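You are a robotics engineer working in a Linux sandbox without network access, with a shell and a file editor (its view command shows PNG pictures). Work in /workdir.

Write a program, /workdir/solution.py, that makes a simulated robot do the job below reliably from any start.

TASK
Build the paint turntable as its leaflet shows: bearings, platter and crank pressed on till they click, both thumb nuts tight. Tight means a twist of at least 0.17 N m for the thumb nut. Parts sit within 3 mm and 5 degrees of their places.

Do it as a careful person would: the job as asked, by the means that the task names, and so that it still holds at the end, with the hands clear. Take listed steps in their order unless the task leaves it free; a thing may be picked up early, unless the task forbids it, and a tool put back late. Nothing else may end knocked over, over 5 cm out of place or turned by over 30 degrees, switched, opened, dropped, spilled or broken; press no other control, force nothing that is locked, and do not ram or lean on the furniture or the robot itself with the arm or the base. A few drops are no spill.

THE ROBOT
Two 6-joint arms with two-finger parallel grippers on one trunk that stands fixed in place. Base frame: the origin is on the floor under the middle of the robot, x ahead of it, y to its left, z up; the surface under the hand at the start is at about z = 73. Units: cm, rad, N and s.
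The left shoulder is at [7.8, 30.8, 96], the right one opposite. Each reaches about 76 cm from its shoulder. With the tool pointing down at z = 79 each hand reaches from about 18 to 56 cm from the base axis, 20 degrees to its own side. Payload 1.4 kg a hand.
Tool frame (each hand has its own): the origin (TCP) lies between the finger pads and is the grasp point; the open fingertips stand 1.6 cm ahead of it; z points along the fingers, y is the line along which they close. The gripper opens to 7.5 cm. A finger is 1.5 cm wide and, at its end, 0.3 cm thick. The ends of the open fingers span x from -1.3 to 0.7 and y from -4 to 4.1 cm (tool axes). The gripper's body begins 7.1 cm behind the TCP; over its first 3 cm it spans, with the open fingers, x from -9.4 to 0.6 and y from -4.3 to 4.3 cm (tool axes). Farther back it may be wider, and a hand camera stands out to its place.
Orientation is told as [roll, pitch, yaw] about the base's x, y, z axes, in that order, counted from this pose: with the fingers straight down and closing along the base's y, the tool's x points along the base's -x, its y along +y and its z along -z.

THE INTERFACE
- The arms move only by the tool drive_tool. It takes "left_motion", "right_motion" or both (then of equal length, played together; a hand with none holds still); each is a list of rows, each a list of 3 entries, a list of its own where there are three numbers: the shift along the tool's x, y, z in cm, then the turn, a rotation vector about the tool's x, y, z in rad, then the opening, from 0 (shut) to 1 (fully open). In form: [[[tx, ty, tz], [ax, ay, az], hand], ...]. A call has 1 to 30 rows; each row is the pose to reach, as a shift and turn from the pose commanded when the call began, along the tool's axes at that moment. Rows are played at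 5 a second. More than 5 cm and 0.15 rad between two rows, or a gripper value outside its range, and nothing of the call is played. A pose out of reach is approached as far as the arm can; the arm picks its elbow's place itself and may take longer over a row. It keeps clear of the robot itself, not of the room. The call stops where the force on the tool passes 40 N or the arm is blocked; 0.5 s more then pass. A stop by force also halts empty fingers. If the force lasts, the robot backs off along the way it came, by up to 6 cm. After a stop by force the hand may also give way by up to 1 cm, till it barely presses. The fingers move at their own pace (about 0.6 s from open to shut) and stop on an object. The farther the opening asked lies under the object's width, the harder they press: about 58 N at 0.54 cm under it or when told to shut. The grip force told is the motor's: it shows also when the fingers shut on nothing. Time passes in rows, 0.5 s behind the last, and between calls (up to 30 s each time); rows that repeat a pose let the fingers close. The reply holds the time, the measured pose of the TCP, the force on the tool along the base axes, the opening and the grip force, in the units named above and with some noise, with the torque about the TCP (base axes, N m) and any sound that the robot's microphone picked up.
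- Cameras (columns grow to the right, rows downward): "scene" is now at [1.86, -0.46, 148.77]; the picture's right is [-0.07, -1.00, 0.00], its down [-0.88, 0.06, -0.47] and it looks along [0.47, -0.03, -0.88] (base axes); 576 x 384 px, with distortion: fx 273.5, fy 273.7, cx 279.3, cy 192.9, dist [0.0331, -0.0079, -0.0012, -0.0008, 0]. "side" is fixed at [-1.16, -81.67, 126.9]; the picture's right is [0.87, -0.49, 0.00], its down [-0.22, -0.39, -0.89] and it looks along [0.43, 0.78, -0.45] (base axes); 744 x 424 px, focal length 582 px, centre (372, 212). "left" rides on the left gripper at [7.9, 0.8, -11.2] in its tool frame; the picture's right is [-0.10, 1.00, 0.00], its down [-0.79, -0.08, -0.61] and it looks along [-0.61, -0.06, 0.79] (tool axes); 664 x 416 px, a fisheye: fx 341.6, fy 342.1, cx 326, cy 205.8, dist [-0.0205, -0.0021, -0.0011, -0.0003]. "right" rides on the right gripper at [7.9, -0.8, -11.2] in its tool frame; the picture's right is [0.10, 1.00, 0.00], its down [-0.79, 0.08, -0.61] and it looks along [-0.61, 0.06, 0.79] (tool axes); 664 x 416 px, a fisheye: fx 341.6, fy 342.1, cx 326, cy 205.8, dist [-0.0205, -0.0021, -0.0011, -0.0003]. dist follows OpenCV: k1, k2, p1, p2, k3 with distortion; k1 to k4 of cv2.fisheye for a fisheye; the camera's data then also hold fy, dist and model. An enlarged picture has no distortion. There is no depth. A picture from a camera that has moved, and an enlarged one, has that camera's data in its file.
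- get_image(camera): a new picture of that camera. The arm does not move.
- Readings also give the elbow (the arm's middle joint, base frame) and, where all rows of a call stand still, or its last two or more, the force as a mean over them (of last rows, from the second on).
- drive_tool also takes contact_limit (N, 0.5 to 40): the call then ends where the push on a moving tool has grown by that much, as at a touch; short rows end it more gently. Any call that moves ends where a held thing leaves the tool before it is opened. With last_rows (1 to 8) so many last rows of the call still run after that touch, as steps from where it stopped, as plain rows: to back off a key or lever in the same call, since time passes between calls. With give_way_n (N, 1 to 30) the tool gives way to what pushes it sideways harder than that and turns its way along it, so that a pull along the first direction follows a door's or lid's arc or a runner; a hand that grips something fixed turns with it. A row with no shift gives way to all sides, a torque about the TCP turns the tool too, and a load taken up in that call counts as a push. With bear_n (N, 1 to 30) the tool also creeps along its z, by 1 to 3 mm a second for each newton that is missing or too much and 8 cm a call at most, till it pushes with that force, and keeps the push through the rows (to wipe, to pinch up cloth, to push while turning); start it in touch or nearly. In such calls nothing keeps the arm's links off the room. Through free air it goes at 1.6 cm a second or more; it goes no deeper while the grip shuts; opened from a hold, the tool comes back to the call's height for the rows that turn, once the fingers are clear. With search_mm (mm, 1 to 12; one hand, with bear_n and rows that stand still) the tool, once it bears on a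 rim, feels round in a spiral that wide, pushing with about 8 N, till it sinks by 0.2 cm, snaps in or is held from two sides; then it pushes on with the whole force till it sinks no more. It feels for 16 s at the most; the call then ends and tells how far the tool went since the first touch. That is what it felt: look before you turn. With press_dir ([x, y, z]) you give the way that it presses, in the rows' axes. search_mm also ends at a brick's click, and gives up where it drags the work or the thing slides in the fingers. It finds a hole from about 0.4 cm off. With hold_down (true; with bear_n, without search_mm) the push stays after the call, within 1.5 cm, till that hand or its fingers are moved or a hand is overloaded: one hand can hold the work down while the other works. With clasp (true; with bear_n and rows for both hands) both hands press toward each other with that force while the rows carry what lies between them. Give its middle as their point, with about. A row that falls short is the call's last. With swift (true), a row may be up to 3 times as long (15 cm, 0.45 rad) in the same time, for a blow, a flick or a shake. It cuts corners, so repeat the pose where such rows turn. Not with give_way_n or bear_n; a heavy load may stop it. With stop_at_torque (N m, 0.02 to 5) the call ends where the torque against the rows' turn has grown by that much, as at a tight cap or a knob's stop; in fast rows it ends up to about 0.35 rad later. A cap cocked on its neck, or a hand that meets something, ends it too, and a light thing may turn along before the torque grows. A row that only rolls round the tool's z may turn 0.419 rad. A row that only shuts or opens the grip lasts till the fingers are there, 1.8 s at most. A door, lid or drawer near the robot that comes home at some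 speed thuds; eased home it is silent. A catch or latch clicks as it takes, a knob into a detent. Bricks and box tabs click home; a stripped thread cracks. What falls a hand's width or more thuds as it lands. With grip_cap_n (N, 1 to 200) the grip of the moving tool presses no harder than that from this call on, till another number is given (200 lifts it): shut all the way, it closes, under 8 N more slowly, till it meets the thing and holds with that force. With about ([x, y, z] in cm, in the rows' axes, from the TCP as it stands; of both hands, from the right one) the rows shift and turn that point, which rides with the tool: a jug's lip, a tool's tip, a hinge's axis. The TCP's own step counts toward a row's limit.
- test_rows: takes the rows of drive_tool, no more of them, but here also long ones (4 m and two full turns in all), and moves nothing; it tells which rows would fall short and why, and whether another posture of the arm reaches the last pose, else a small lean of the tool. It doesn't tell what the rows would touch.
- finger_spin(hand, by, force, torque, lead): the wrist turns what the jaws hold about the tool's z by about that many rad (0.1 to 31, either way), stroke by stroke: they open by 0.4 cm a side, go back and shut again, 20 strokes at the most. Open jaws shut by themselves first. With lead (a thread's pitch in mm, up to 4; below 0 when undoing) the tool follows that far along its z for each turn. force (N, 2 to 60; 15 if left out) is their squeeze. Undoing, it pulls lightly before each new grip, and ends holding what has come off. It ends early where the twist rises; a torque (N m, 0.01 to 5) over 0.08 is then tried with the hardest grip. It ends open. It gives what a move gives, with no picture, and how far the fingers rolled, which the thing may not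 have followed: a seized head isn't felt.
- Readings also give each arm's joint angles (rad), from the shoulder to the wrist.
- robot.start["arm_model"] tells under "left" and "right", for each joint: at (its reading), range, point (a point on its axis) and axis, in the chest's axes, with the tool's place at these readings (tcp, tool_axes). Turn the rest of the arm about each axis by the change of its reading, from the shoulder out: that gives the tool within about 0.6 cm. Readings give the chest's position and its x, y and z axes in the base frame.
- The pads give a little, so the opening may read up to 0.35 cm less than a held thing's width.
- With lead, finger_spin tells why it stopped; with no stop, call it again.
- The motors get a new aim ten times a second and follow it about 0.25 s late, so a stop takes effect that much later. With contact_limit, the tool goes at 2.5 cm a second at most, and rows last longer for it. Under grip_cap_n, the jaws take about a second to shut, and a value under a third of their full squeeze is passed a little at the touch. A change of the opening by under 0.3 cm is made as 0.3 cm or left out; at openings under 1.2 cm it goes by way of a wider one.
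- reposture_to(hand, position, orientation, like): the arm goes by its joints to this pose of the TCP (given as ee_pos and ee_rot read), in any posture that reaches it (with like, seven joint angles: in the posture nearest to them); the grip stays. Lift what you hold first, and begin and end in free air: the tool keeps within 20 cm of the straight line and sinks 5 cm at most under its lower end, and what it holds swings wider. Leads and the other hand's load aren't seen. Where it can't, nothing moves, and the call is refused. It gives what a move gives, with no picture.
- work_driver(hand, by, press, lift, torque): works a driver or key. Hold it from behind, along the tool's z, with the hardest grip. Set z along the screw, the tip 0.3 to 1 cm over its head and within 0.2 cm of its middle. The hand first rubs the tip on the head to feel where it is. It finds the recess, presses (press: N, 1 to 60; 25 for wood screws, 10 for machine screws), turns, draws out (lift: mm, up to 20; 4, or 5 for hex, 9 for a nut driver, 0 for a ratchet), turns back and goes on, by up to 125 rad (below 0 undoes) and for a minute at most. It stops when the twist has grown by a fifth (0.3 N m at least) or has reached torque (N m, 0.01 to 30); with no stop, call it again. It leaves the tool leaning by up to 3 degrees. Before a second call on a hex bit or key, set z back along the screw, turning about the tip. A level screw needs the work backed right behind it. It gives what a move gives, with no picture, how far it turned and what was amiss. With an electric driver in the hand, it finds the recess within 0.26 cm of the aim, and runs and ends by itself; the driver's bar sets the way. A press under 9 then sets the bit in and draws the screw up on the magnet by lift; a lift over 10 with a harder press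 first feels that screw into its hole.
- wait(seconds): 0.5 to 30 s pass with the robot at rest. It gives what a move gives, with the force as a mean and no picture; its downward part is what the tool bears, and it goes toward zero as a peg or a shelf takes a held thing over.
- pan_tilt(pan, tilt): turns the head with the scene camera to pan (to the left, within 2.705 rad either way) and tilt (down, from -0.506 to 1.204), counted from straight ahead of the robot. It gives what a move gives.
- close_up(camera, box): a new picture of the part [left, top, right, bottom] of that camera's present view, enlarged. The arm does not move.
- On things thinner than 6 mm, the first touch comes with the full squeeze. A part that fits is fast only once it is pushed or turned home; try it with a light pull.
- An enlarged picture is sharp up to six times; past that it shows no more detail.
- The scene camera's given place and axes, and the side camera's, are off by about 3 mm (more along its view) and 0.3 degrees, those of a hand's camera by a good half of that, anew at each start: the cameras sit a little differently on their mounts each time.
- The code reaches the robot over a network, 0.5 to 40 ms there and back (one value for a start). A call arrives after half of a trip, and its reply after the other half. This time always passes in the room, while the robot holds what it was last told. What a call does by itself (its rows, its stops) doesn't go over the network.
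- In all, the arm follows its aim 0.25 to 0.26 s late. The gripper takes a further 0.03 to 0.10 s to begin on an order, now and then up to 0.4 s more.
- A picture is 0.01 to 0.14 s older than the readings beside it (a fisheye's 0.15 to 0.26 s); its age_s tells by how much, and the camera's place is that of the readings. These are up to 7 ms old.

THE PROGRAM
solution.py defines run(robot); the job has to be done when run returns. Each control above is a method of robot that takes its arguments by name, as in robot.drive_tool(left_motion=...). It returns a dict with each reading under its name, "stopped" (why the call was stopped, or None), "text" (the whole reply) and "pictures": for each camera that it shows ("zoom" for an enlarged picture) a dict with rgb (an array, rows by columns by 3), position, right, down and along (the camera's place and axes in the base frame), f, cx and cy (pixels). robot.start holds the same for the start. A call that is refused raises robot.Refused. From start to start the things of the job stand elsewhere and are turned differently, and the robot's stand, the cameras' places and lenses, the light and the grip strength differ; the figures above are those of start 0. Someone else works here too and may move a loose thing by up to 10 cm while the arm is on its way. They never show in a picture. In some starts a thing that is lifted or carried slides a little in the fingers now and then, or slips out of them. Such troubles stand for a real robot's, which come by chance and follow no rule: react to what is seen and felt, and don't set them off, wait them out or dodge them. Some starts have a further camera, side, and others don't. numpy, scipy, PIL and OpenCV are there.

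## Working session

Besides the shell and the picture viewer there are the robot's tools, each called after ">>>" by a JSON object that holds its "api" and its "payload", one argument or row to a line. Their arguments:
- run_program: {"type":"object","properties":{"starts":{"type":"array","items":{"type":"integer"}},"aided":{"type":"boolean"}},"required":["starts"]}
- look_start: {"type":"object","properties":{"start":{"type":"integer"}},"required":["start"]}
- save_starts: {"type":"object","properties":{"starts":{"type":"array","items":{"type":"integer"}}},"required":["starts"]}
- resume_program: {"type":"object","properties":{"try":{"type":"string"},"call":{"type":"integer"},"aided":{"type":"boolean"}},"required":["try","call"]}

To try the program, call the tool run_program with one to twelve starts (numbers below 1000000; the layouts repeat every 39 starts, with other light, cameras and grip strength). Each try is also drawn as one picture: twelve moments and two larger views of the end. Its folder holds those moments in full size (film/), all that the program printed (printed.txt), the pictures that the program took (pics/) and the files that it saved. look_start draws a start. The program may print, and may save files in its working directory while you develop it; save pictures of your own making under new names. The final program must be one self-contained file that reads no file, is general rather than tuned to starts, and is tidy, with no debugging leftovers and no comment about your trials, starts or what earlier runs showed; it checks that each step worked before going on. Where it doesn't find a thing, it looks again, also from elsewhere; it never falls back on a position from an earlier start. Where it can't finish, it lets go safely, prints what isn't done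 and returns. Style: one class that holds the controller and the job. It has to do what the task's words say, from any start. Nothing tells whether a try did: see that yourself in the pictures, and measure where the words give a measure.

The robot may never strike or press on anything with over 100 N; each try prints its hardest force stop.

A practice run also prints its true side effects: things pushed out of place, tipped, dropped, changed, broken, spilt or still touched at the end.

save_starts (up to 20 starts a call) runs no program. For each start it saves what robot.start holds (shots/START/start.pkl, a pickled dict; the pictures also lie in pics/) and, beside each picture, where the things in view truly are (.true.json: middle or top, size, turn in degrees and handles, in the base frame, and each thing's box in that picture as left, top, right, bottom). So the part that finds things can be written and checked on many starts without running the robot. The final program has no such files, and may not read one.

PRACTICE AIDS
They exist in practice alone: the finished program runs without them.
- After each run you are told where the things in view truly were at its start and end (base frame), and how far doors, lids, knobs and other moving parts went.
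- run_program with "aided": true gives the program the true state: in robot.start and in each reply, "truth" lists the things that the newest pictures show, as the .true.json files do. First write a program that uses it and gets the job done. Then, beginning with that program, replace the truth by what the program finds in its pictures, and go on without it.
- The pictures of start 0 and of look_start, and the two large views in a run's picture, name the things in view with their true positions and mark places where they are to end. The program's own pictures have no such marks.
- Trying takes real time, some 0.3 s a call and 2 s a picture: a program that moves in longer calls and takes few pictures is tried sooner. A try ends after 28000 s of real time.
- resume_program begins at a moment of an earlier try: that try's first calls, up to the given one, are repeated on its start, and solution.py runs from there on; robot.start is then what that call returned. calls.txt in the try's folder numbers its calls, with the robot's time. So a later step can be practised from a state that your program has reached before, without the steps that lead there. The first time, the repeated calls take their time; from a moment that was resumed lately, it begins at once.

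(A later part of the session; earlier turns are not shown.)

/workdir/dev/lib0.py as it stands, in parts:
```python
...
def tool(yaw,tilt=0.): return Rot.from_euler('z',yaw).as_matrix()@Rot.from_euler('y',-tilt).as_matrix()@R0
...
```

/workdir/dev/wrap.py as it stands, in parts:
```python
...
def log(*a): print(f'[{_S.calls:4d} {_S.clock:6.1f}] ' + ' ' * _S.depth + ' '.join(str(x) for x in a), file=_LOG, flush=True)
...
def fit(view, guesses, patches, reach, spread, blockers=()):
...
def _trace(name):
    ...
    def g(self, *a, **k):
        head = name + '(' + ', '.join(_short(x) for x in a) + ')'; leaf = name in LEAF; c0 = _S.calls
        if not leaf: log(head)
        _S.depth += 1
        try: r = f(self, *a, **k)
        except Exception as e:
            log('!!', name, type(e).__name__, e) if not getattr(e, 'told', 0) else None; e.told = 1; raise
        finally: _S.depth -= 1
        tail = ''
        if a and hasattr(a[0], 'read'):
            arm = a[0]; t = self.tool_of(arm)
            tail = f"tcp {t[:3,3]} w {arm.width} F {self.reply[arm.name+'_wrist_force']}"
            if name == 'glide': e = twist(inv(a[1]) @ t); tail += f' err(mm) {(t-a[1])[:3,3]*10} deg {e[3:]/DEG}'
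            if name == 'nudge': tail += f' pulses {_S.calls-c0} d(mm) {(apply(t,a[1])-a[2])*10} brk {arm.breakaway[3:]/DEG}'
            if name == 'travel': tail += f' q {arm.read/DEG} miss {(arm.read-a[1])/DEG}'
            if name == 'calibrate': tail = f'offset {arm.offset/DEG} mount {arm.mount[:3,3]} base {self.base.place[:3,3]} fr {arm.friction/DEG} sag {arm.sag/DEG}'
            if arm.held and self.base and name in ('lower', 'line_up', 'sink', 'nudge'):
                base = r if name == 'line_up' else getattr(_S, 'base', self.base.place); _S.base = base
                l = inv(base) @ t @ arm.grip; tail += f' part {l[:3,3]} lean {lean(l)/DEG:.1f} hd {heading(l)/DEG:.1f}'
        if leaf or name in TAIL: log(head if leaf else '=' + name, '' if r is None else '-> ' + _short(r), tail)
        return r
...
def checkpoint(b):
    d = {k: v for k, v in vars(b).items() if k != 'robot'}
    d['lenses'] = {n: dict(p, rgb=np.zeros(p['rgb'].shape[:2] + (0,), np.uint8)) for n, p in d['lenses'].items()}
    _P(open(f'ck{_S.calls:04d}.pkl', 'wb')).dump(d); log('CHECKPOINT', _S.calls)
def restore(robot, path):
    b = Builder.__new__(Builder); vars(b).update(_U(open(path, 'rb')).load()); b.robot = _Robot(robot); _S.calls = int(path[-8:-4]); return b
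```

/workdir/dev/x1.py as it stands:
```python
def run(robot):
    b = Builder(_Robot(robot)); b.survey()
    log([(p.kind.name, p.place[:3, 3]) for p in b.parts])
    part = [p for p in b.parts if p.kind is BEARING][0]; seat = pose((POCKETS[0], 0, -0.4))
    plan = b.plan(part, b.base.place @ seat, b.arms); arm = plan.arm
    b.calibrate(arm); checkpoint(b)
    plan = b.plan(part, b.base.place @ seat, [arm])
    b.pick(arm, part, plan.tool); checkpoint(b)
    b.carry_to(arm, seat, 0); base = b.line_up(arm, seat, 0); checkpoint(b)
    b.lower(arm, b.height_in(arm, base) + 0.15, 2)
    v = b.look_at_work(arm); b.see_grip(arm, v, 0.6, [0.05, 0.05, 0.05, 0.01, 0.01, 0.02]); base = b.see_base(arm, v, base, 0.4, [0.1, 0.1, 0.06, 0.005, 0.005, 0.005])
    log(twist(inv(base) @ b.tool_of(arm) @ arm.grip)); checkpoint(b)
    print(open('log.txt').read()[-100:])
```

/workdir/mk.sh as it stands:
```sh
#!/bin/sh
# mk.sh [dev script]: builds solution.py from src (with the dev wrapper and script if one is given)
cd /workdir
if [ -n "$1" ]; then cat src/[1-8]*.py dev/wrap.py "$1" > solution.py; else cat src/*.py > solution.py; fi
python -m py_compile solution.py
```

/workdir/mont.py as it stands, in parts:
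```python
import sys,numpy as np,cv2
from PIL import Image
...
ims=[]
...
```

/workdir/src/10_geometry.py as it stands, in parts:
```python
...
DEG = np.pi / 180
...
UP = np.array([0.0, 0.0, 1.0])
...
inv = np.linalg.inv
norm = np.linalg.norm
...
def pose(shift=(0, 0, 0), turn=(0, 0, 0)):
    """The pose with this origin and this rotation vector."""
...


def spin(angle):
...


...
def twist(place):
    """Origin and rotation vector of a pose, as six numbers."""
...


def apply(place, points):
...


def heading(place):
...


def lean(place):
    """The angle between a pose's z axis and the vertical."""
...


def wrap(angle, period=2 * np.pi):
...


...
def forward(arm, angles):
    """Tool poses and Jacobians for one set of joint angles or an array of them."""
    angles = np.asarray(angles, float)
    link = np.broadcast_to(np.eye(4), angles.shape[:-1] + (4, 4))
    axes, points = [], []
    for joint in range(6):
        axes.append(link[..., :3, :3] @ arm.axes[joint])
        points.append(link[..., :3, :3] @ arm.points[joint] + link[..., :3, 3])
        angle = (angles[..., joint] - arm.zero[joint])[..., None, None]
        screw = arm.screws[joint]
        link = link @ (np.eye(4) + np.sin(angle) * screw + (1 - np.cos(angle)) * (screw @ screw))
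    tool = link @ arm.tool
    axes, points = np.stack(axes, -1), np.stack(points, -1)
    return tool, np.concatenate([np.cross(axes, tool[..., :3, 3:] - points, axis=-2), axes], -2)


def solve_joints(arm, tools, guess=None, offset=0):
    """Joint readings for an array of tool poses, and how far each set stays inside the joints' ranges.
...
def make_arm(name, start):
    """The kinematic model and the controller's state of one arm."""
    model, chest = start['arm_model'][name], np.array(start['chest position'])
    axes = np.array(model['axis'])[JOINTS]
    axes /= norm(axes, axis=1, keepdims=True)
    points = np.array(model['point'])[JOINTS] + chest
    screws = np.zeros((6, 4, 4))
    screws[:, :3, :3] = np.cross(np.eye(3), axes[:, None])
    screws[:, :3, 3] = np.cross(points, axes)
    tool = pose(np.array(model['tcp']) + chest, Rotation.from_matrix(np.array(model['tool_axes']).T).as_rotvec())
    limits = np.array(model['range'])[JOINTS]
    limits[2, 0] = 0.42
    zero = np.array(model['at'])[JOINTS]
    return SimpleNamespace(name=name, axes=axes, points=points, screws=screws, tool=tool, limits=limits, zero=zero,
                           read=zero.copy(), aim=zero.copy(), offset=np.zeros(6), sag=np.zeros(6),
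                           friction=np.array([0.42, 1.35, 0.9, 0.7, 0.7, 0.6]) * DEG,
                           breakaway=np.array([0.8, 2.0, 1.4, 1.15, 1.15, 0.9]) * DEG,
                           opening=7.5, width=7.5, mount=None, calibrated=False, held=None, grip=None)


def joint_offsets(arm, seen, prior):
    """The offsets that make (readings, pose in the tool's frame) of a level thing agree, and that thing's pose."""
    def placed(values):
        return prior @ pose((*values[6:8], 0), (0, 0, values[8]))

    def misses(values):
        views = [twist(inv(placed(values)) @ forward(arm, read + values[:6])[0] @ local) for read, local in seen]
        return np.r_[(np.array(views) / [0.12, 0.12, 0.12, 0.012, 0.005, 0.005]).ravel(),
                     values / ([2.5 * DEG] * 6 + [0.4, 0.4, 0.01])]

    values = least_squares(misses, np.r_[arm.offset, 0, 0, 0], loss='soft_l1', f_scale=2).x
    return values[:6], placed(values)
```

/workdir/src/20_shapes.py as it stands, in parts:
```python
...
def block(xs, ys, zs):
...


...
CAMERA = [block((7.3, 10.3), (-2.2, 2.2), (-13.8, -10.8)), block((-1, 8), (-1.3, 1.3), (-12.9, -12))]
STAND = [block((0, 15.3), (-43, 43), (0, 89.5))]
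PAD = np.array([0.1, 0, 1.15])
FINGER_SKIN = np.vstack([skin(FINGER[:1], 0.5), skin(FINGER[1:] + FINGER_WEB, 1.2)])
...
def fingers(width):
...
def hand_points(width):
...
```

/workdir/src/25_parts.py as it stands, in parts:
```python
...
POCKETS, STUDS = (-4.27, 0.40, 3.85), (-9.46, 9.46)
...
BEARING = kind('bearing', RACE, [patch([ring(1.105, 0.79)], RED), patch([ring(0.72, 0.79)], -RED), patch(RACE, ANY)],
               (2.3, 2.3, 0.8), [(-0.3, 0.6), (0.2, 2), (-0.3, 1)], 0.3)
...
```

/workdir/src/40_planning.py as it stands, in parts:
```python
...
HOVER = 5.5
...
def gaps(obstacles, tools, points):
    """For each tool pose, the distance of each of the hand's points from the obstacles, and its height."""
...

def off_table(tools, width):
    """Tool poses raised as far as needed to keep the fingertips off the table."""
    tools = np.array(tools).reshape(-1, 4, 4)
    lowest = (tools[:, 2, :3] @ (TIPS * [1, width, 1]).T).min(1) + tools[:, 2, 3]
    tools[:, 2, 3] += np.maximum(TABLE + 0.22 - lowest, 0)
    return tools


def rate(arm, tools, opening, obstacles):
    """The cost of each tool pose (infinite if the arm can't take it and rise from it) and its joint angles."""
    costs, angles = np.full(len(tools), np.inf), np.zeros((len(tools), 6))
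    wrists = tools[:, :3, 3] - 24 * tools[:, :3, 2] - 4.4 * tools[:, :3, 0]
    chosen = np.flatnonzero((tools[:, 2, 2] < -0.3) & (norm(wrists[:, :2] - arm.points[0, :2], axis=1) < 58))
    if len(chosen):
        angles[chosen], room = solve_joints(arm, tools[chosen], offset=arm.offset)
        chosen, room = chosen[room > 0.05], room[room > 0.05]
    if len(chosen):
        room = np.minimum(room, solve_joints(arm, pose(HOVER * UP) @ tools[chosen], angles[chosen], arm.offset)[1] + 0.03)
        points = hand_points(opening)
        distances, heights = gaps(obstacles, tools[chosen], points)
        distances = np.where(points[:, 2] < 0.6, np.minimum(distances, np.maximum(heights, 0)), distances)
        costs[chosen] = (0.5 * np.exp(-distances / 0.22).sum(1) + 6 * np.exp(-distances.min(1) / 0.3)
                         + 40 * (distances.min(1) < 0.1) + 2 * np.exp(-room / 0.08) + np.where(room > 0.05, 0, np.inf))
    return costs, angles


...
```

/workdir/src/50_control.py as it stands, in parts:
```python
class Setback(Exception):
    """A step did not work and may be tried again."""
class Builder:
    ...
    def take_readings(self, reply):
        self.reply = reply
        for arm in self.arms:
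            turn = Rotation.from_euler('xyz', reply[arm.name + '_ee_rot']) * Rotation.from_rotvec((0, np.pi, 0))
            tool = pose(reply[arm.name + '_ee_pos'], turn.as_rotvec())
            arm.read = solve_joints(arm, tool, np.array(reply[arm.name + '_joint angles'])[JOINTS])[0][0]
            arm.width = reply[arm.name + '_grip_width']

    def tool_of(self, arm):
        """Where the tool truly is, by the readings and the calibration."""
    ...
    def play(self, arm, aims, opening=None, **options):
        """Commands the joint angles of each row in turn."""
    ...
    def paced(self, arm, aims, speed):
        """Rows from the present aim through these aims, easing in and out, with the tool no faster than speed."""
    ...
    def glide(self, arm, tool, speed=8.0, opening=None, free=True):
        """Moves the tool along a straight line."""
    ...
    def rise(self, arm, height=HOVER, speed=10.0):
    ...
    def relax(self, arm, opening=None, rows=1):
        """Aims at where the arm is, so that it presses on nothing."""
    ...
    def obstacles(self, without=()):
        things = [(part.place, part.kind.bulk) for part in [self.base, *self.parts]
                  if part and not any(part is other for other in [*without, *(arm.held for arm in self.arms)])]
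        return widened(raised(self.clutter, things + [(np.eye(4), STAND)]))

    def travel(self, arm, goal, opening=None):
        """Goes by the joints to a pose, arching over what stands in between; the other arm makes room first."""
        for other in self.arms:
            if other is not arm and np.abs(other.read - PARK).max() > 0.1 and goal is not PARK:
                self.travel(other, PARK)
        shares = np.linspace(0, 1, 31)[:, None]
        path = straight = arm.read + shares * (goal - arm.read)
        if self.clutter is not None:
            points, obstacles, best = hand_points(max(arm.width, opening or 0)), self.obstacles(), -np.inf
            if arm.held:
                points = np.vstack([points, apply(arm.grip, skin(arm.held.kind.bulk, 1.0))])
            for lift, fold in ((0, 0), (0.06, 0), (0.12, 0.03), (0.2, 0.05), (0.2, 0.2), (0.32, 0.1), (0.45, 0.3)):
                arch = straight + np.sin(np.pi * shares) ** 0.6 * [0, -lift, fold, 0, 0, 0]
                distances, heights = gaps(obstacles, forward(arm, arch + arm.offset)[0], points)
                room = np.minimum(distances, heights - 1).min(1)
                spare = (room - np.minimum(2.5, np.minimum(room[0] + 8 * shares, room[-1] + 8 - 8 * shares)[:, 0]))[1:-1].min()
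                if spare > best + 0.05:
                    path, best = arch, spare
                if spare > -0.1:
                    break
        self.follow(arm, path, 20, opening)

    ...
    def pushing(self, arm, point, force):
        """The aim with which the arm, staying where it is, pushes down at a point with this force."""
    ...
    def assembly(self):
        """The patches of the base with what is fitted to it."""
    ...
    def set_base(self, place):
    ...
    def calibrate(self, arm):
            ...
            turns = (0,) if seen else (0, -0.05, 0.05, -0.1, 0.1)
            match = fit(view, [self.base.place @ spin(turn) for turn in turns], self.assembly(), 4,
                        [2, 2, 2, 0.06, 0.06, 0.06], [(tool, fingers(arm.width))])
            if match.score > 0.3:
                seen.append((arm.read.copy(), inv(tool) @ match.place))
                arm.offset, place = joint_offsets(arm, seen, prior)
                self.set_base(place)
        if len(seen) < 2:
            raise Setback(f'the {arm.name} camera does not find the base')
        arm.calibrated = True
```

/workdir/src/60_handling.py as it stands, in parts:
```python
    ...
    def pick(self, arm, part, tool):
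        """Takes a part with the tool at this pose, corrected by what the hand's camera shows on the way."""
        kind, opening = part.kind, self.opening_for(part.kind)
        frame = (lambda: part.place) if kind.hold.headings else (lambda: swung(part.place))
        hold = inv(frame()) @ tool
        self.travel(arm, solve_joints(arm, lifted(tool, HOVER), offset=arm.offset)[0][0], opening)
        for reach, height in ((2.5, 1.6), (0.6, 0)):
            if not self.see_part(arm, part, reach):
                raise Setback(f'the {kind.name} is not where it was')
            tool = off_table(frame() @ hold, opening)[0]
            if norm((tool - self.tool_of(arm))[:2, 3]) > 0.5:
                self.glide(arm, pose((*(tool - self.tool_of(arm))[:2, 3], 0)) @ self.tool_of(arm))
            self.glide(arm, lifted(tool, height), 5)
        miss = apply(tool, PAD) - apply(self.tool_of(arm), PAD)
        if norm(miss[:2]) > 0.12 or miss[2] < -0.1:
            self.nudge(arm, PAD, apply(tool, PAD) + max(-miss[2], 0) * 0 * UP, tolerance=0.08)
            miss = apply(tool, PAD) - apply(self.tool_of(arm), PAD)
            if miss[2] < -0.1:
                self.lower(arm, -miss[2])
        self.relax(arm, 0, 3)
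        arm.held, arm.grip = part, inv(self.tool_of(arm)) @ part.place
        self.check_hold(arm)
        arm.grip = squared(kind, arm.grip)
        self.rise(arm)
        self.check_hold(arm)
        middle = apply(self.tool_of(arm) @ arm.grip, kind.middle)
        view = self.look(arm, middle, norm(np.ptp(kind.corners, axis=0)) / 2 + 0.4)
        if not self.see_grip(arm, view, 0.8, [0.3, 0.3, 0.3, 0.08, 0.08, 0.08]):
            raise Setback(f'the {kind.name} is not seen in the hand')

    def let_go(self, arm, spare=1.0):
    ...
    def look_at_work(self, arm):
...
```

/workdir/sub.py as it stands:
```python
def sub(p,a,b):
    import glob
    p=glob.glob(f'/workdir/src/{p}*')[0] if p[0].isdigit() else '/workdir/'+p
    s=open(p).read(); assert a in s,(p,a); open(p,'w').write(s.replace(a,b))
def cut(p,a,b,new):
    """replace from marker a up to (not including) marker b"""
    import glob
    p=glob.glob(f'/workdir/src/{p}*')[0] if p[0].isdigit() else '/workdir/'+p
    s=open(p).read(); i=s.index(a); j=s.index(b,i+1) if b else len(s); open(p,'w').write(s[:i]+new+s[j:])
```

View /workdir/start0/pics/000_scene.png

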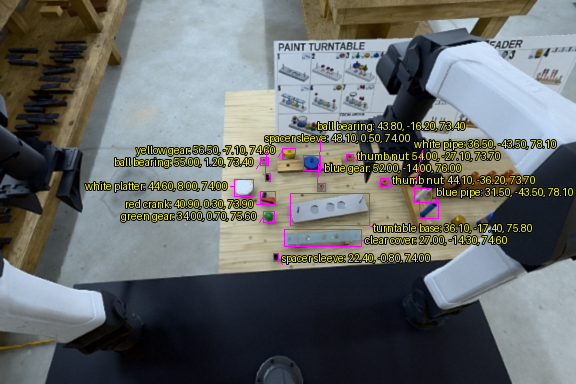

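```bash
cd /workdir && cat runs/018_start12/log.txt | cut -c1-260 | head -50; ls runs; cat runs/019_start12/printed.txt | head -30
```

```text
[   0    0.0] survey()
[   1    3.4]  travel(right, [-1.35  0.05  1.8   1.15  1.57  0.  ])  tcp [ 11.68 -57.08  97.04] w 7.5 F [2.1, -3.7, 1.9] q [-77.82   2.9  102.94  65.85  90.48  -0.29] miss [-0.47  0.04 -0.19 -0.05  0.48 -0.29]
[   2    6.5]  travel(left, [-1.35  0.05  1.8   1.15  1.57  0.  ])  tcp [12.03 56.8  96.92] w 7.5 F [2.7, 6.2, 2.6] q [-77.41   2.68 103.46  65.74  89.8   -0.23] miss [-0.06 -0.19  0.33 -0.15 -0.2  -0.23]
[   3    7.7]    > pan_tilt None 
[   9    7.7] [('cover', array([26.69, -8.11, 74.31])), ('blue gear', array([52.25, -8.58, 73.01])), ('yellow gear', array([ 47.26, -26.97,  73.01])), ('green gear', array([ 37.42, -27.44,  73.01])), ('platter', array([46.65, 11.24, 73.01])), ('crank', array([
[   9    7.7] plan(bearing, [36.1  -5.57 74.  ], [right,left]) -> right c10.3 [ 0.   90.01 16.  ] 
[   9    7.7] calibrate(right)
[  10   18.1]  travel(right, [0.6  0.57 1.55 1.03 1.57 0.02], 7.50)  tcp [35.02 -9.06 86.49] w 7.5 F [-4.8, -4.6, 0.4] q [35.08 32.74 88.83 58.67 89.02  2.36] miss [ 0.5   0.27  0.07 -0.1  -0.99  1.27]
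[  11   18.1]  fit pic11 score 0.61 n 115 d(mm) [-3.84  1.44  1.82] (deg) [-0.09  0.02  0.06] at [35.26 -8.73 86.31] lean 178.9
[  12   18.1]  fit pic12 score 0.54 n 483 d(mm) [-9.84  3.27  0.44] (deg) [ 2.46  2.36 -0.67] at [36.75 -8.81 74.44] lean 3.4
[  13   20.8]  travel(right, [0.61 0.4  1.8  0.8  1.66 0.83], 7.50)  tcp [34.45 -8.62 86.26] w 7.5 F [5.5, 4.4, 0.7] q [ 34.91  22.74 103.1   45.8   95.23  46.81] miss [ 0.01 -0.09  0.25  0.04  0.07 -0.72]
[  14   20.8]  fit pic14 score 0.51 n 584 d(mm) [0.45 3.88 2.48] (deg) [ 1.07  0.27 -1.05] at [36.63 -9.98 74.65] lean 1.1
[  15   23.5]  travel(right, [0.62 0.03 2.35 0.25 1.57 0.05], 7.50)  tcp [ 31.13 -12.18  85.2 ] w 7.5 F [4.3, 2.0, -0.4] q [ 35.53   1.23 135.03  14.85  89.77   3.42] miss [ 0.08 -0.4   0.2   0.31 -0.12  0.39]
[  16   23.5]  fit pic16 score 0.50 n 543 d(mm) [-3.81  2.54  4.17] (deg) [ 0.63 -0.    0.87] at [36.26 -9.77 74.82] lean 0.6
[  17   26.3]  travel(right, [ 0.6   0.38  1.81  0.79  1.45 -0.77], 7.50)  tcp [ 35.23 -11.71  86.12] w 7.5 F [-6.1, -2.6, -0.9] q [ 34.31  22.17 103.68  44.95  82.91 -43.77] miss [ 0.11  0.44 -0.15 -0.09 -0.01  0.09]
[  18   26.3]  fit pic18 score 0.54 n 455 d(mm) [ 2.22 -3.2  -1.  ] (deg) [-0.43 -0.2   0.21] at [ 35.17 -10.76  74.3 ] lean 0.5
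[  18   26.3] =calibrate  offset [-0.42 -0.31  1.34  2.15  0.93 -1.44] mount [  8.19  -0.9  -11.39] base [ 35.52 -10.74  74.4 ] fr [0.32 1.21 0.86 0.73 0.67 0.59] sag [-0.06 -0.1  -0.07 -0.05  0.03 -0.19]
[  18   26.3] CHECKPOINT 18
[  18   26.3] plan(bearing, [35.08 -6.49 74.  ], [right]) -> right c7.8 [ 0.   90.01 16.  ] 
[  18   26.3] pick(right, bearing, [21.1  -2.35 74.93])
[  19   28.7]     > drive_tool None right hand out of reach, approached as far as the arm can: row 7 (row 7: the arm would meet the robot's body; short by 1.4 cm and 0.017 rad)
[  19   28.7]   !! travel Setback the right arm stopped: out of reach
001_start0
004_start0
005_start12
006_start12
006_start28
006_start31
007_start12
007_start31
008_start12
009_start12
009_start24
010_start0
011_start0
012_start0
013_start12
013_start31
014_start12
014_start24
014_start31
015_start1
015_start21
016_start0
016_start10
016_start11
016_start12
016_start2
016_start3
016_start4
016_start5
016_start6
016_start7
016_start8
016_start9
017_start12
018_start12
019_start12
right hand would fall short: row 2 (row 2: the arm would meet the robot's body; short by 13.6 cm and 0.0 rad; no clear posture reaches the last pose from here)
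z75 yaw0: | t-20 x15.4 gap -1.7 at [7, -2, -11] | t0 x25.6 gap 0.1 at [10, -2, -14] | t16 x29.7 gap 0.8 at [10, -2, -14] | t32 x31.5 gap 0.3 at [10, -2, -14]
z75 yaw45: | t-20 x19.9 gap -0.6 at [10, 2, -11] | t0 x22.9 gap -1.1 at [10, 2, -12] | t16 x25.7 gap -0.7 at [10, 2, -14] | t32 x27.1 gap -1.0 at [10, 2, -14]
z75 yaw75: | t-20 x22.2 gap 1.3 at [1, 6, -5] | t0 x22.7 gap 1.4 at [1, 6, -5] | t16 x23.2 gap 1.4 at [1, 6, -7] | t32 x23.5 gap 1.3 at [1, 6, -7]
z75 yaw90: | t-20 x22.7 gap 1.3 at [1, 6, -5] | t0 x22.7 gap 1.3 at [1, 6, -5] | t16 x22.7 gap 1.3 at [1, 6, -5] | t32 x22.7 gap 1.3 at [1, 6, -5]
z75 yaw110: | t-20 x25.3 gap 0.3 at [-10, 6, -7] | t0 x25.6 gap 1.2 at [-10, 6, -7] | t16 x24.9 gap 1.3 at [-10, 6, -7] | t32 x24.2 gap 1.5 at [-10, 6, -4]
z81 yaw0: | t-20 x17.6 gap 1.3 at [1, 4, 2] | t0 x17.1 gap 1.2 at [1, -4, -6] | t16 x18.4 gap -0.8 at [10, -2, -11] | t32 x31.4 gap 0.2 at [10, -2, -14]
z81 yaw45: | t-20 x20.1 gap 1.3 at [1, 4, 2] | t0 x21.0 gap 1.0 at [1, 6, -5] | t16 x22.2 gap -0.8 at [10, 1, -11] | t32 x27.0 gap -1.1 at [10, 2, -14]
z81 yaw75: | t-20 x22.0 gap 1.1 at [1, 6, -5] | t0 x22.3 gap 1.0 at [1, 6, -5] | t16 x22.9 gap 1.1 at [1, 6, -7] | t32 x23.4 gap 1.2 at [1, 6, -7]
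z81 yaw90: | t-20 x22.7 gap 1.3 at [1, 6, -5] | t0 x22.3 gap 0.9 at [1, 6, -5] | t16 x22.4 gap 1.0 at [1, 6, -5] | t32 x22.7 gap 1.3 at [1, 6, -5]
z81 yaw110: | t-20 x26.0 gap 1.0 at [-10, 6, -7] | t0 x24.8 gap 0.4 at [-10, 6, -7] | t16 x22.9 gap -0.6 at [-10, 6, -4] | t32 x22.3 gap 0.0 at [-9, 6, -4]
z88 yaw0: | t-20 - | t0 - | t16 - | t32 -
z88 yaw45: | t-20 - | t0 - | t16 - | t32 -
z88 yaw75: | t-20 - | t0 - | t16 - | t32 -
z88 yaw90: | t-20 - | t0 - | t16 - | t32 -
z88 yaw110: | t-20 - | t0 - | t16 - | t32 -
```

```bash
cd /workdir && python summ.py 12; cat summ2.py; cat dev/t13.py
```

```text
== 12 ['scene', 'right', 'left', 'side'] L [36.97, 45.55, 94.89] R [33.23, -21.22, 94.84] [-0.36, 1.169]
   ball bearing    [21.2, -2.5, 73.4] [2.6, 2.6, 0.8] -124.0 0
   ball bearing    [21.7, 7.3, 73.4] [2.6, 2.6, 0.8] -113.0 0
   ball bearing    [33.9, 11.6, 73.4] [2.6, 2.6, 0.8] 151.0 0
   blue gear       [52.0, -9.0, 76.0] [5.6, 5.5, 4.7] -90.0 0
   clear cover     [26.9, -8.5, 74.6] [21.3, 3.2, 0.8] -89.0 0
   green gear      [37.5, -27.9, 75.3] [3.2, 3.1, 4.7] 158.0 0
   red crank       [46.1, 2.3, 73.9] [4.5, 2.0, 3.0] -174.0 90
   spacer sleeve   [51.9, 18.3, 74.0] [1.6, 1.6, 2.0] 34.0 0
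   spacer sleeve   [59.4, 4.9, 74.0] [1.6, 1.6, 2.0] -28.0 0
   thumb nut       [28.0, 10.8, 73.7] [2.4, 2.4, 1.4] 15.0 0
   thumb nut       [43.5, -17.4, 73.7] [2.4, 2.4, 1.4] 87.0 0
   turntable base  [36.6, -10.3, 75.8] [22.5, 6.0, 5.5] -84.0 0
   white platter   [46.8, 10.8, 74.0] [5.6, 5.6, 2.1] 134.0 0
   yellow gear     [47.4, -27.5, 74.7] [4.4, 4.4, 3.3] -9.0 0
import json,glob,sys,os,pickle
import numpy as np
def things_of(s):
    things={}
    for f in sorted(glob.glob(f'shots/{s}/pics/*.true.json')):
        j=json.load(open(f))
        for t in j['things']:
            things[(t['name'],tuple(t.get('centre',t.get('top'))))]=t
    return [t for k,t in sorted(things.items())]
if __name__=='__main__':
  for s in range(40):
    d=pickle.load(open(f'shots/{s}/start.pkl','rb'))
    T=things_of(s)
    def g(n): return [t for t in T if t['name']==n]
    o=f"{s:2d} side={'side' in d['pictures']:d} "
    for n,a in [('turntable base','B'),('clear cover','C'),('blue gear','b'),('yellow gear','y'),('green gear','g'),('red crank','k'),('white platter','p')]:
        for t in g(n):
            c=t['centre']
            o+=f"{a}({c[0]:.0f},{c[1]:.0f},{c[2]:.1f}"+(f",y{t['yaw']:.0f}" if a in 'BC' else '')+(f",t{t['tilt']}" if t['tilt'] else '')+") "
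    odd=[(t['name'],t['centre'],t['tilt']) for t in T if t['name'] in('ball bearing','thumb nut','spacer sleeve') and (t['tilt'] or t['foot_top_z'][0]!=73.0)]
    print(o,len(g('ball bearing')),len(g('thumb nut')),len(g('spacer sleeve')),odd)
  al=np.array([t['centre'] for s in range(40) for t in things_of(s) if t['name'] in ('ball bearing','thumb nut','spacer sleeve','blue gear','yellow gear','green gear','red crank','white platter')])
  print(al.min(0),al.max(0))
  print(set(t['name'] for s in range(40) for t in things_of(s)))
exec(open('/workdir/dev/load.py').read())
# reach of cover, pockets, studs in all layouts
import pickle
E=widened(np.zeros(GRID_SHAPE,np.float32))
for s in range(39):
    st=pickle.load(open(f'shots/{s}/start.pkl','rb')); A=[make_arm(n,st) for n in('right','left')]; T=things_of(s)
    b=[t for t in T if t['name']=='turntable base'][0]; B=pose([*b['centre'][:2],74.4])@spin(b['yaw']*DEG)
    c=[t for t in T if t['name']=='clear cover'][0]; C=pose([*c['centre'][:2],74.2])@spin(c['yaw']*DEG)
    o=f"{s:2d} B({B[0,3]:.0f},{B[1,3]:.0f},{b['yaw']:.0f}) cover:"
    G,ch=grips(COVER,np.arange(-25,46,5)*DEG); pen=np.abs(ch[:,2]/DEG)/100+np.abs(ch[:,0])/30
    for a in A:
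        c1=rate(a,C@G,5,E)[0]; c2=rate(a,B@pose((0,0,2))@G,4.4,E)[0]
        for cc in (c1+c2,c2):
            k=np.argmin(np.where(np.isfinite(cc),pen,9)); o+=f" {a.name[0]}"+(f"({ch[k,0]:.0f},{ch[k,2]/DEG:.0f})" if np.isfinite(cc[k]) else '-')
    G,ch=grips(NUT,np.arange(-25,46,5)*DEG); o+=' tilt:'
    for x,z in[(POCKETS[0],0),(POCKETS[2],0),(STUDS[0],2.8),(STUDS[1],2.8)]:
        cc=np.min([rate(a,B@pose((x,0,z))@G,4,E)[0] for a in A],0); k=np.argmin(np.where(np.isfinite(cc),np.abs(ch[:,2]),9)); o+=f' {ch[k,2]/DEG:.0f}'
    print(o,flush=True)
```

```bash
cd /workdir && cat > /tmp/e.py <<'EOF'
from sub import *
sub('10','link = np.broadcast_to(np.eye(4), angles.shape[:-1] + (4, 4))','link = np.broadcast_to(pose(arm.origin), angles.shape[:-1] + (4, 4))')
sub('10',"read=zero.copy(), aim=zero.copy(), offset=np.zeros(6), sag=np.zeros(6),","read=zero.copy(), aim=zero.copy(), origin=np.zeros(3), offset=np.zeros(6), sag=np.zeros(6),")
cut('10','def joint_offsets',None,'''def joint_offsets(arm, seen, prior):
    """The offsets that make (readings, pose in the tool's frame) of a level thing agree, and that thing's pose."""
    def placed(values):
        return pose(values[6:9]) @ prior @ spin(values[9])

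    def misses(values):
        views = [twist(inv(placed(values)) @ forward(arm, read + values[:6])[0] @ local) for read, local in seen]
        return np.r_[(np.array(views) / [0.2, 0.2, 0.2, 0.012, 0.007, 0.007]).ravel(),
                     values / ([2.5 * DEG] * 6 + [0.4, 0.4, 0.25, 0.008])]

    values = least_squares(misses, np.r_[arm.offset, 0, 0, 0, 0]).x
    return values[:6], placed(values)
''')
sub('20',"STAND = [block((0, 15.3), (-43, 43), (0, 89.5))]\n","PLATFORM_EDGE = np.array([15.2, 89.3])\n")
sub('40','def off_table','''def platform_gaps(arm, angles, points):
    """For each set of readings, how much more room the hand has from the robot's platform than the robot demands."""
    tools = forward(arm, angles)[0]
    beyond = (np.einsum('nij,pj->npi', tools[:, :3, :3], points) + tools[:, None, :3, 3] - arm.origin)[..., ::2] - PLATFORM_EDGE
    return (norm(np.maximum(beyond, 0), axis=2) + np.minimum(beyond.max(2), 0) - np.where(points[:, 0] > 2, 1.1, 1.7)).min(1)


def off_table''')
cut('40','    if len(chosen):\n        room = np.minimum','    return costs, angles','''    if len(chosen):
        above, room_above = solve_joints(arm, pose(HOVER * UP) @ tools[chosen], angles[chosen], arm.offset)
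        points = hand_points(opening)
        spare = np.minimum(platform_gaps(arm, angles[chosen], points[::3]), platform_gaps(arm, above, points[::3]))
        room = np.minimum(np.minimum(room, room_above + 0.03), 0.05 + spare / 5)
        distances, heights = gaps(obstacles, tools[chosen], points)
        distances = np.where(points[:, 2] < 0.6, np.minimum(distances, np.maximum(heights, 0)), distances)
        costs[chosen] = (0.5 * np.exp(-distances / 0.22).sum(1) + 6 * np.exp(-distances.min(1) / 0.3)
                         + 40 * (distances.min(1) < 0.1) + 4 * np.exp(-room / 0.08) + np.where(room > 0.05, 0, np.inf))
''')
sub('50',"tool = pose(reply[arm.name + '_ee_pos'], turn.as_rotvec())","tool = pose(reply[arm.name + '_ee_pos'] + arm.origin, turn.as_rotvec())")
sub('50',"things + [(np.eye(4), STAND)]","things")
sub('50',"room = np.minimum(distances, heights - 1).min(1)\n","room = np.minimum(np.minimum(distances, heights - 1).min(1), 2.5 + 3 * platform_gaps(arm, arch, points))\n")
sub('50',"""            raise Setback(f'the {arm.name} camera does not find the base')
""","""            raise Setback(f'the {arm.name} camera does not find the base')
        arm.origin += prior[:3, 3] - place[:3, 3]
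        self.set_base(pose(prior[:3, 3] - place[:3, 3]) @ place)
""")
sub('60',"apply(tool, PAD) + max(-miss[2], 0) * 0 * UP","apply(tool, PAD)")
sub('dev/wrap.py',"base {self.base.place[:3,3]} fr","origin {arm.origin} base {self.base.place[:3,3]} {heading(self.base.place)/DEG:.1f} fr")
EOF
python /tmp/e.py && ./mk.sh dev/x1.py
```

```text
(no output)
```

>>> {"api": "run_program", "payload": {
  "starts": [12]
}}

```text
start 12: the program ran to its end; ended at 58 s after 49 calls; force stops 0; side effects: tt base is still touched; tt bearing2 is still touched; picture: runs/020_start12/film.png
truly, at the start (base frame, cm): turntable base middle [36.6, -10.3, 75.8], turned -84.0 degrees; blue gear middle [52.0, -9.0, 76.0], turned -90.0 degrees; yellow gear middle [47.4, -27.5, 74.7], turned -9.0 degrees; green gear middle [37.5, -27.9, 75.3], turned 158.0 degrees; spacer sleeve middle [51.9, 18.3, 74.0], turned 34.0 degrees; spacer sleeve middle [59.4, 4.9, 74.0], turned -28.0 degrees; clear cover middle [26.9, -8.5, 74.6], turned -89.0 degrees; ball bearing middle [33.9, 11.6, 73.4], turned 151.0 degrees; ball bearing middle [21.7, 7.3, 73.4], turned -113.0 degrees; ball bearing middle [21.2, -2.5, 73.4], turned -124.0 degrees; thumb nut middle [28.0, 10.8, 73.7], turned 15.0 degrees; thumb nut middle [43.5, -17.4, 73.7], turned 87.0 degrees; white platter middle [46.8, 10.8, 74.0], turned 134.0 degrees; red crank middle [46.1, 2.3, 73.9], turned -174.0 degrees; blue pipe middle [31.5, -38.5, 78.1], turned 90.0 degrees; white pipe middle [36.5, -38.5, 78.1], turned 90.0 degrees
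truly, at the end (base frame, cm): turntable base middle [36.6, -10.3, 75.8], turned -84.0 degrees; blue gear middle [52.0, -9.0, 76.0], turned -90.0 degrees; yellow gear middle [47.4, -27.5, 74.7], turned -9.0 degrees; green gear middle [37.5, -27.9, 75.3], turned 158.0 degrees; spacer sleeve middle [51.9, 18.3, 74.0], turned 34.0 degrees; spacer sleeve middle [59.4, 4.9, 74.0], turned -28.0 degrees; clear cover middle [26.9, -8.5, 74.6], turned -89.0 degrees; ball bearing middle [33.9, 11.6, 73.4], turned 151.0 degrees; ball bearing middle [21.7, 7.3, 73.4], turned -113.0 degrees; ball bearing middle [36.3, -6.0, 74.9], turned -157.0 degrees; thumb nut middle [28.0, 10.8, 73.7], turned 15.0 degrees; thumb nut middle [43.5, -17.4, 73.7], turned 87.0 degrees; white platter middle [46.8, 10.8, 74.0], turned 134.0 degrees; red crank middle [46.1, 2.3, 73.9], turned -174.0 degrees; white pipe middle [36.5, -38.5, 78.1], turned 90.0 degrees; red pipe middle [41.5, -38.5, 78.1], turned 90.0 degrees
02  74.22] lean 0.1
[  49   58.0] [-4.24  0.02 -0.03 -0.02  0.    0.88]
[  49   58.0] CHECKPOINT 49
```

```bash
cd /workdir && cut -c1-240 runs/020_start12/log.txt | tail -n +5; ls runs/020_start12/*.jpg
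```

```text
[   9    7.9] [('cover', array([26.7 , -8.12, 74.28])), ('blue gear', array([52.24, -8.59, 73.01])), ('yellow gear', array([ 47.26, -26.98,  73.01])), ('green gear', array([ 37.45, -27.47,  73.01])), ('platter', array([46.65, 11.23, 73.01])
[   9    7.9] plan(bearing, [36.09 -5.58 74.  ], [right,left]) -> right c16.8 [  0.   0. -16.] 
[   9    7.9] calibrate(right)
[  10   16.9]  travel(right, [0.6  0.57 1.55 1.03 1.57 0.02], 7.50)  tcp [34.98 -9.03 86.52] w 7.5 F [-6.6, -4.7, -0.1] q [35.15 32.58 89.   58.55 89.02  2.43] miss [ 0.58  0.12  0.22 -0.21 -0.98  1.34]
[  11   16.9]  fit pic11 score 0.62 n 115 d(mm) [-3.84  1.44  1.82] (deg) [-0.08  0.02  0.06] at [35.22 -8.7  86.34] lean 178.9
[  12   16.9]  fit pic12 score 0.54 n 485 d(mm) [-9.7   3.46  0.4 ] (deg) [ 2.52  2.35 -0.7 ] at [36.76 -8.83 74.44] lean 3.4
[  13   19.5]  travel(right, [0.61 0.4  1.79 0.8  1.66 0.83], 7.50)  tcp [34.4  -8.63 86.27] w 7.5 F [4.5, 2.7, -0.5] q [ 34.99  22.61 103.06  45.89  95.3   46.76] miss [ 0.06 -0.18  0.35 -0.01  0.04 -0.84]
[  14   19.5]  fit pic14 score 0.52 n 585 d(mm) [0.77 2.59 1.31] (deg) [ 0.85  0.33 -0.89] at [ 36.51 -10.03  74.53] lean 0.9
[  15   22.2]  travel(right, [ 0.62 -0.11  2.6  -0.    1.58  0.05], 7.50)  tcp [ 29.81 -13.    84.25] w 7.5 F [3.6, 3.4, -0.1] q [ 35.92  -6.61 148.68   0.73  90.26   3.74] miss [ 0.18 -0.42 -0.03  0.76 -0.06  0.74]
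[  16   22.2]  fit pic16 score 0.49 n 540 d(mm) [-3.74  3.    6.67] (deg) [0.82 0.12 0.65] at [36.44 -9.67 75.07] lean 0.8
[  17   25.0]  travel(right, [ 0.6   0.37  1.83  0.78  1.45 -0.76], 7.50)  tcp [ 35.25 -11.71  86.01] w 7.5 F [-5.7, -2.9, 0.1] q [ 34.38  21.5  104.96  44.17  83.01 -43.67] miss [ 0.13  0.49  0.04 -0.44  0.05  0.15]
[  18   25.0]  fit pic18 score 0.54 n 455 d(mm) [ 3.4  -5.47 -0.73] (deg) [-0.81 -0.43  0.62] at [ 35.26 -10.74  74.33] lean 0.9
[  18   25.0] =calibrate  offset [-0.43  0.41  0.24  2.5   0.87 -1.35] mount [  8.19  -0.9  -11.39] origin [ 0.72  0.68 -0.06] base [36.52 -9.83 74.4 ] -84.2 fr [0.31 1.23 0.93 0.82 0.69 0.62] sag [-0.09 -0.08 -0.11 -0.06 -0.01 -0.18]
[  18   25.0] CHECKPOINT 18
[  18   25.0] plan(bearing, [36.08 -5.58 74.  ], [right]) -> right c14.8 [  0.   0. -16.] 
[  18   25.0] pick(right, bearing, [21.5  -2.13 74.91])
[  19   28.8]  travel(right, [0.86 0.6  1.84 0.83 1.35 0.86], 4.40)  tcp [21.4  -2.44 80.26] w 4.4 F [-0.5, -2.1, 2.5] q [ 49.38  34.85 105.47  47.77  77.25  48.66] miss [-0.09  0.25  0.19  0.22  0.18 -0.6 ]
[  20   28.8]  fit pic20 score 0.61 n 517 d(mm) [-6.24  2.95  0.59] (deg) [ 0.65 -0.1  -0.22] at [20.47 -1.83 73.06] lean 0.7
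[  21   30.2]  glide(right, [20.87 -1.86 80.26])  tcp [21.17 -1.46 80.48] w 4.4 F [-2.2, -4.7, -0.3] err(mm) [2.98 4.03 2.23] deg [-0.73 -0.6  -0.11]
[  22   32.4]  glide(right, [20.87 -1.86 76.57], 5)  tcp [20.87 -1.85 76.43] w 4.4 F [-0.5, 0.4, 2.2] err(mm) [-0.05  0.08 -1.43] deg [ 0.11  0.03 -0.07]
[  23   32.4]  fit pic23 score 0.55 n 570 d(mm) [ 2.57 -0.62 -0.87] (deg) [ 0.2  -0.21 -1.17] at [20.72 -1.9  72.97] lean 1.0
[  24   33.8]  glide(right, [21.12 -1.93 74.94], 5)  tcp [20.99 -2.02 74.87] w 4.4 F [-0.7, 0.8, 2.1] err(mm) [-1.33 -0.94 -0.72] deg [0.15 0.13 0.09]
[  25   34.9]  nudge(right, [0.1  0.   1.15], [20.72 -1.91 73.86])  tcp [21.07 -1.92 74.88] w 4.4 F [0.5, 0.3, 0.0] pulses 1 d(mm) [-0.47  0.04 -0.63] brk [1.08 1.28 0.9 ]
[  26   36.8]  relax(right, 0, 3)  tcp [21.09 -1.93 74.89] w 2.49 F [-0.4, 0.0, -0.3]
[  27   38.5]  glide(right, [21.09 -1.93 80.39], 10.00)  tcp [21.19 -1.88 80.3 ] w 2.49 F [0.4, 0.0, -3.9] err(mm) [ 1.04  0.48 -0.98] deg [-0.12 -0.34 -0.18]
[  28   38.5]  fit pic28 score 0.46 n 483 d(mm) [-0.57 -0.05  0.58] (deg) [-0.21 -0.07  0.27] at [20.78 -1.85 78.43] lean 1.2
[  28   38.5] =pick  tcp [21.19 -1.88 80.3 ] w 2.49 F [0.4, 0.0, -3.9]
[  28   38.5] CHECKPOINT 28
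[  28   38.5] carry_to(right, [-4.27  0.   -0.4 ], 0)
[  29   41.0]  travel(right, [0.47 0.81 1.56 0.86 1.31 1.05])  tcp [36.46 -5.81 78.21] w 2.49 F [-6.4, -2.2, 0.6] q [27.15 46.33 89.64 48.58 75.31 60.41] miss [ 0.   -0.15  0.37 -0.48 -0.01  0.22]
[  29   41.0] line_up(right, [-4.27  0.   -0.4 ], 0)
[  30   41.0]  fit pic30 score 0.60 n 239 d(mm) [ 0.01 -0.07 -0.31] (deg) [-0.07  0.24  0.  ] at [36.1  -5.57 76.32] lean 0.2
[  30   41.0]  fit pic30 score 0.49 n 406 d(mm) [ 0.53 -2.96 -0.9 ] (deg) [ 0.14  0.36 -0.61] at [36.23 -9.91 74.31] lean 0.4
[  31   42.8]  glide(right, [36.4  -5.81 76.63], 4)  tcp [36.44 -5.75 76.7 ] w 2.49 F [0.2, 1.1, 3.3] err(mm) [0.43 0.54 0.67] deg [ 0.02 -0.11 -0.16]
[  39   50.5]  nudge(right, [-0.1  -0.01  1.94], [35.84 -5.66 74.34], None)  tcp [36.49 -5.78 76.82] w 2.49 F [0.2, 1.1, -1.3] pulses 8 d(mm) [2.98 1.29 5.93] brk [0.96 1.41 0.9 ] part [-4.37  0.31  0.53] lean 0.5 hd 50.4
[  40   50.5]  fit pic40 score 0.57 n 238 d(mm) [-0.   -0.03 -0.07] (deg) [-0.13  0.18  0.03] at [36.13 -5.54 74.92] lean 0.4
[  40   50.5]  fit pic40 score 0.50 n 384 d(mm) [ 1.08 -0.4  -0.02] (deg) [ 0.02 -0.17  0.25] at [ 36.2  -10.03  74.31] lean 0.2
[  46   56.1]  nudge(right, [-0.1  -0.01  1.95], [35.79 -5.77 74.32], None)  tcp [36.48 -5.86 76.83] w 2.49 F [-1.5, 0.3, -0.4] pulses 6 d(mm) [3.36 1.47 6.02] brk [1.09 1.41 0.9 ] part [-4.28  0.29  0.52] lean 0.2 hd 50.5
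[  47   56.1]  fit pic47 score 0.60 n 238 d(mm) [-0.02  0.   -0.02] (deg) [-0.04  0.16  0.03] at [36.12 -5.63 74.92] lean 0.1
[  47   56.1]  fit pic47 score 0.52 n 383 d(mm) [-0.12 -0.15  0.21] (deg) [ 0.03 -0.03  0.06] at [ 36.18 -10.01  74.33] lean 0.2
[  47   56.1] =line_up -> [ 36.18 -10.01  74.33] tcp [36.48 -5.86 76.83] w 2.49 F [-1.5, 0.3, -0.4] part [-4.38  0.37  0.58] lean 0.2 hd 50.2
[  47   56.1] CHECKPOINT 47
[  48   58.0] lower(right, 0.73, 2)  tcp [36.1  -6.01 76.08] w 2.49 F [-5.4, -2.1, 3.5] part [-4.25 -0.06 -0.16] lean 1.4 hd 50.2
[  49   58.0] fit pic49 score 0.56 n 238 d(mm) [-0.02 -0.01  0.09] (deg) [-0.04  0.04  0.03] at [35.71 -5.79 74.19] lean 1.2
[  49   58.0] fit pic49 score 0.49 n 339 d(mm) [-0.05 -0.86 -1.1 ] (deg) [-0.18 -0.03 -0.01] at [ 36.1  -10.02  74.22] lean 0.1
[  49   58.0] [-4.24  0.02 -0.03 -0.02  0.    0.88]
[  49   58.0] CHECKPOINT 49
runs/020_start12/v011.jpg
runs/020_start12/v012.jpg
runs/020_start12/v014.jpg
runs/020_start12/v016.jpg
runs/020_start12/v018.jpg
runs/020_start12/v020.jpg
runs/020_start12/v023.jpg
runs/020_start12/v028.jpg
runs/020_start12/v030.jpg
runs/020_start12/v040.jpg
runs/020_start12/v047.jpg
runs/020_start12/v049.jpg
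```

```bash
cd /workdir && python mont.py pics/m.png 3 0.7 runs/020_start12/v0{20,23,28,30,47,49}.jpg
```

```text
(no output)
```

View /workdir/pics/m.png

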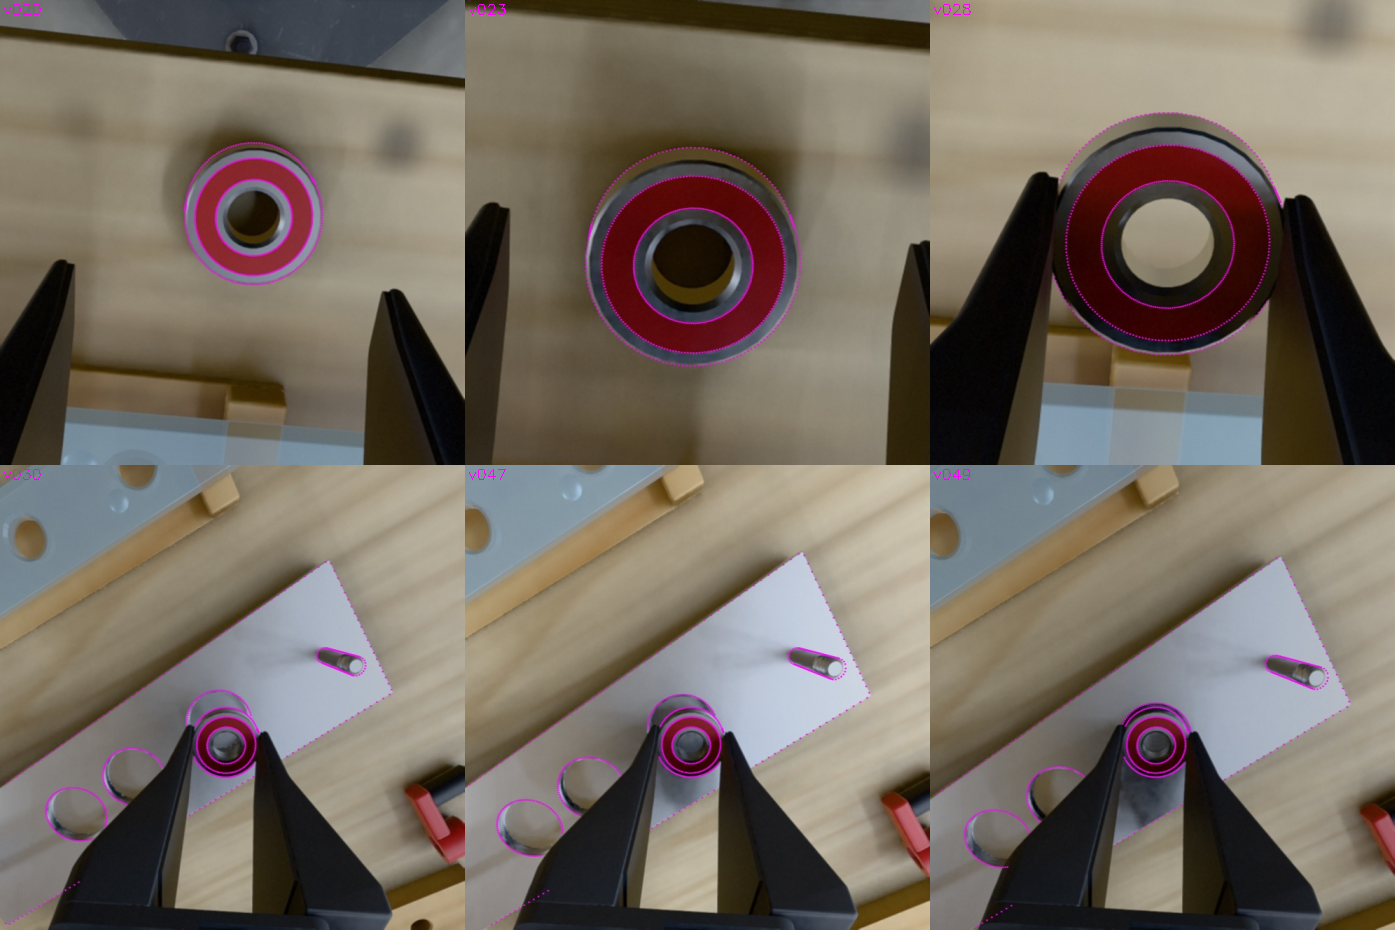

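```bash
cd /workdir && cat >> dev/wrap.py <<'EOF'
def truth(b, name, arm=None):
    r = b.robot.get_image(camera=(arm or b.arms[0]).name)
    for t in r.get('truth') or []:
        if name in t['name']: log('TRUTH', {k: v for k, v in t.items() if k not in ('box', 'size')})
def where(b, arm, base, tag=''):
    t = b.tool_of(arm); l = inv(base) @ t
    log(tag, 'tip', apply(l, [0, 0, 1.6]), 'lean', round(180 - lean(l) / DEG, 1), 'F', b.reply[arm.name + '_wrist_force'], 'T', b.reply[arm.name + '_wrist_torque'], 'w', arm.width, 'aim-read', (arm.aim - arm.read) / DEG)
EOF
cat > dev/x3.py <<'EOF'
def run(robot):
    b = restore(robot, '/workdir/runs/020_start12/ck0049.pkl'); arm = b.arms[0]
    base = b.base.place.copy(); base[2, 3] = 74.22
    truth(b, 'bearing'); where(b, arm, base)
    part = arm.held; b.let_go(arm); where(b, arm, base); truth(b, 'bearing')
    b.rise(arm, 1.5); where(b, arm, base)
    v = b.look_at_work(arm); tool = b.tool_of(arm)
    m = fit(v, [base], b.assembly(), 0.4, [0.1, 0.1, 0.1, 0.005, 0.005, 0.005], [(tool, fingers(arm.width)), (part.place, BEARING.bulk)]); base = m.place
    m = fit(v, [part.place], BEARING.patches, 0.4, [0.2, 0.2, 0.2, 0.05, 0.05, 0.05], [(tool, fingers(arm.width))])
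    log('bearing', (inv(base) @ m.place)[:3, 3], lean(inv(base) @ m.place) / DEG)
    tip = np.array([0.62, 0, 1.6]) if tool[2, 0] < 0 else np.array([-0.55, 0, 1.6])
    top = apply(base, [POCKETS[0], 0, 0.8])
    b.relax(arm, 1.7, 2)
    b.glide(arm, pose(top + 0.15 * UP - apply(tool, tip)) @ tool, 3); where(b, arm, base)
    for force in (5, 10, 15, 20, 25, 30):
        aim = b.pushing(arm, apply(b.tool_of(arm), tip), force)
        b.play(arm, b.paced(arm, [aim], 5) + [aim, aim]); where(b, arm, base, force)
    b.relax(arm); where(b, arm, base)
    b.rise(arm, 1.5); b.relax(arm, 4, 2); truth(b, 'bearing')
    v = b.look_at_work(arm); tool = b.tool_of(arm)
    m = fit(v, [base], b.assembly(), 0.4, [0.1, 0.1, 0.1, 0.005, 0.005, 0.005], [(tool, fingers(arm.width)), (part.place, BEARING.bulk)]); base = m.place
    m = fit(v, [base @ pose((POCKETS[0], 0, -0.4))], BEARING.patches[:2], 0.6, [0.2, 0.2, 0.3, 0.05, 0.05, 0.05], [(tool, fingers(arm.width))])
    log('bearing', (inv(base) @ m.place)[:3, 3], lean(inv(base) @ m.place) / DEG)
    checkpoint(b)
EOF
./mk.sh dev/x3.py; tail -3 runs/020_start12/calls.txt | cut -c1-200
```

```text
47 56.2 s close_up
48 58.0 s drive_tool
49 58.0 s close_up
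```

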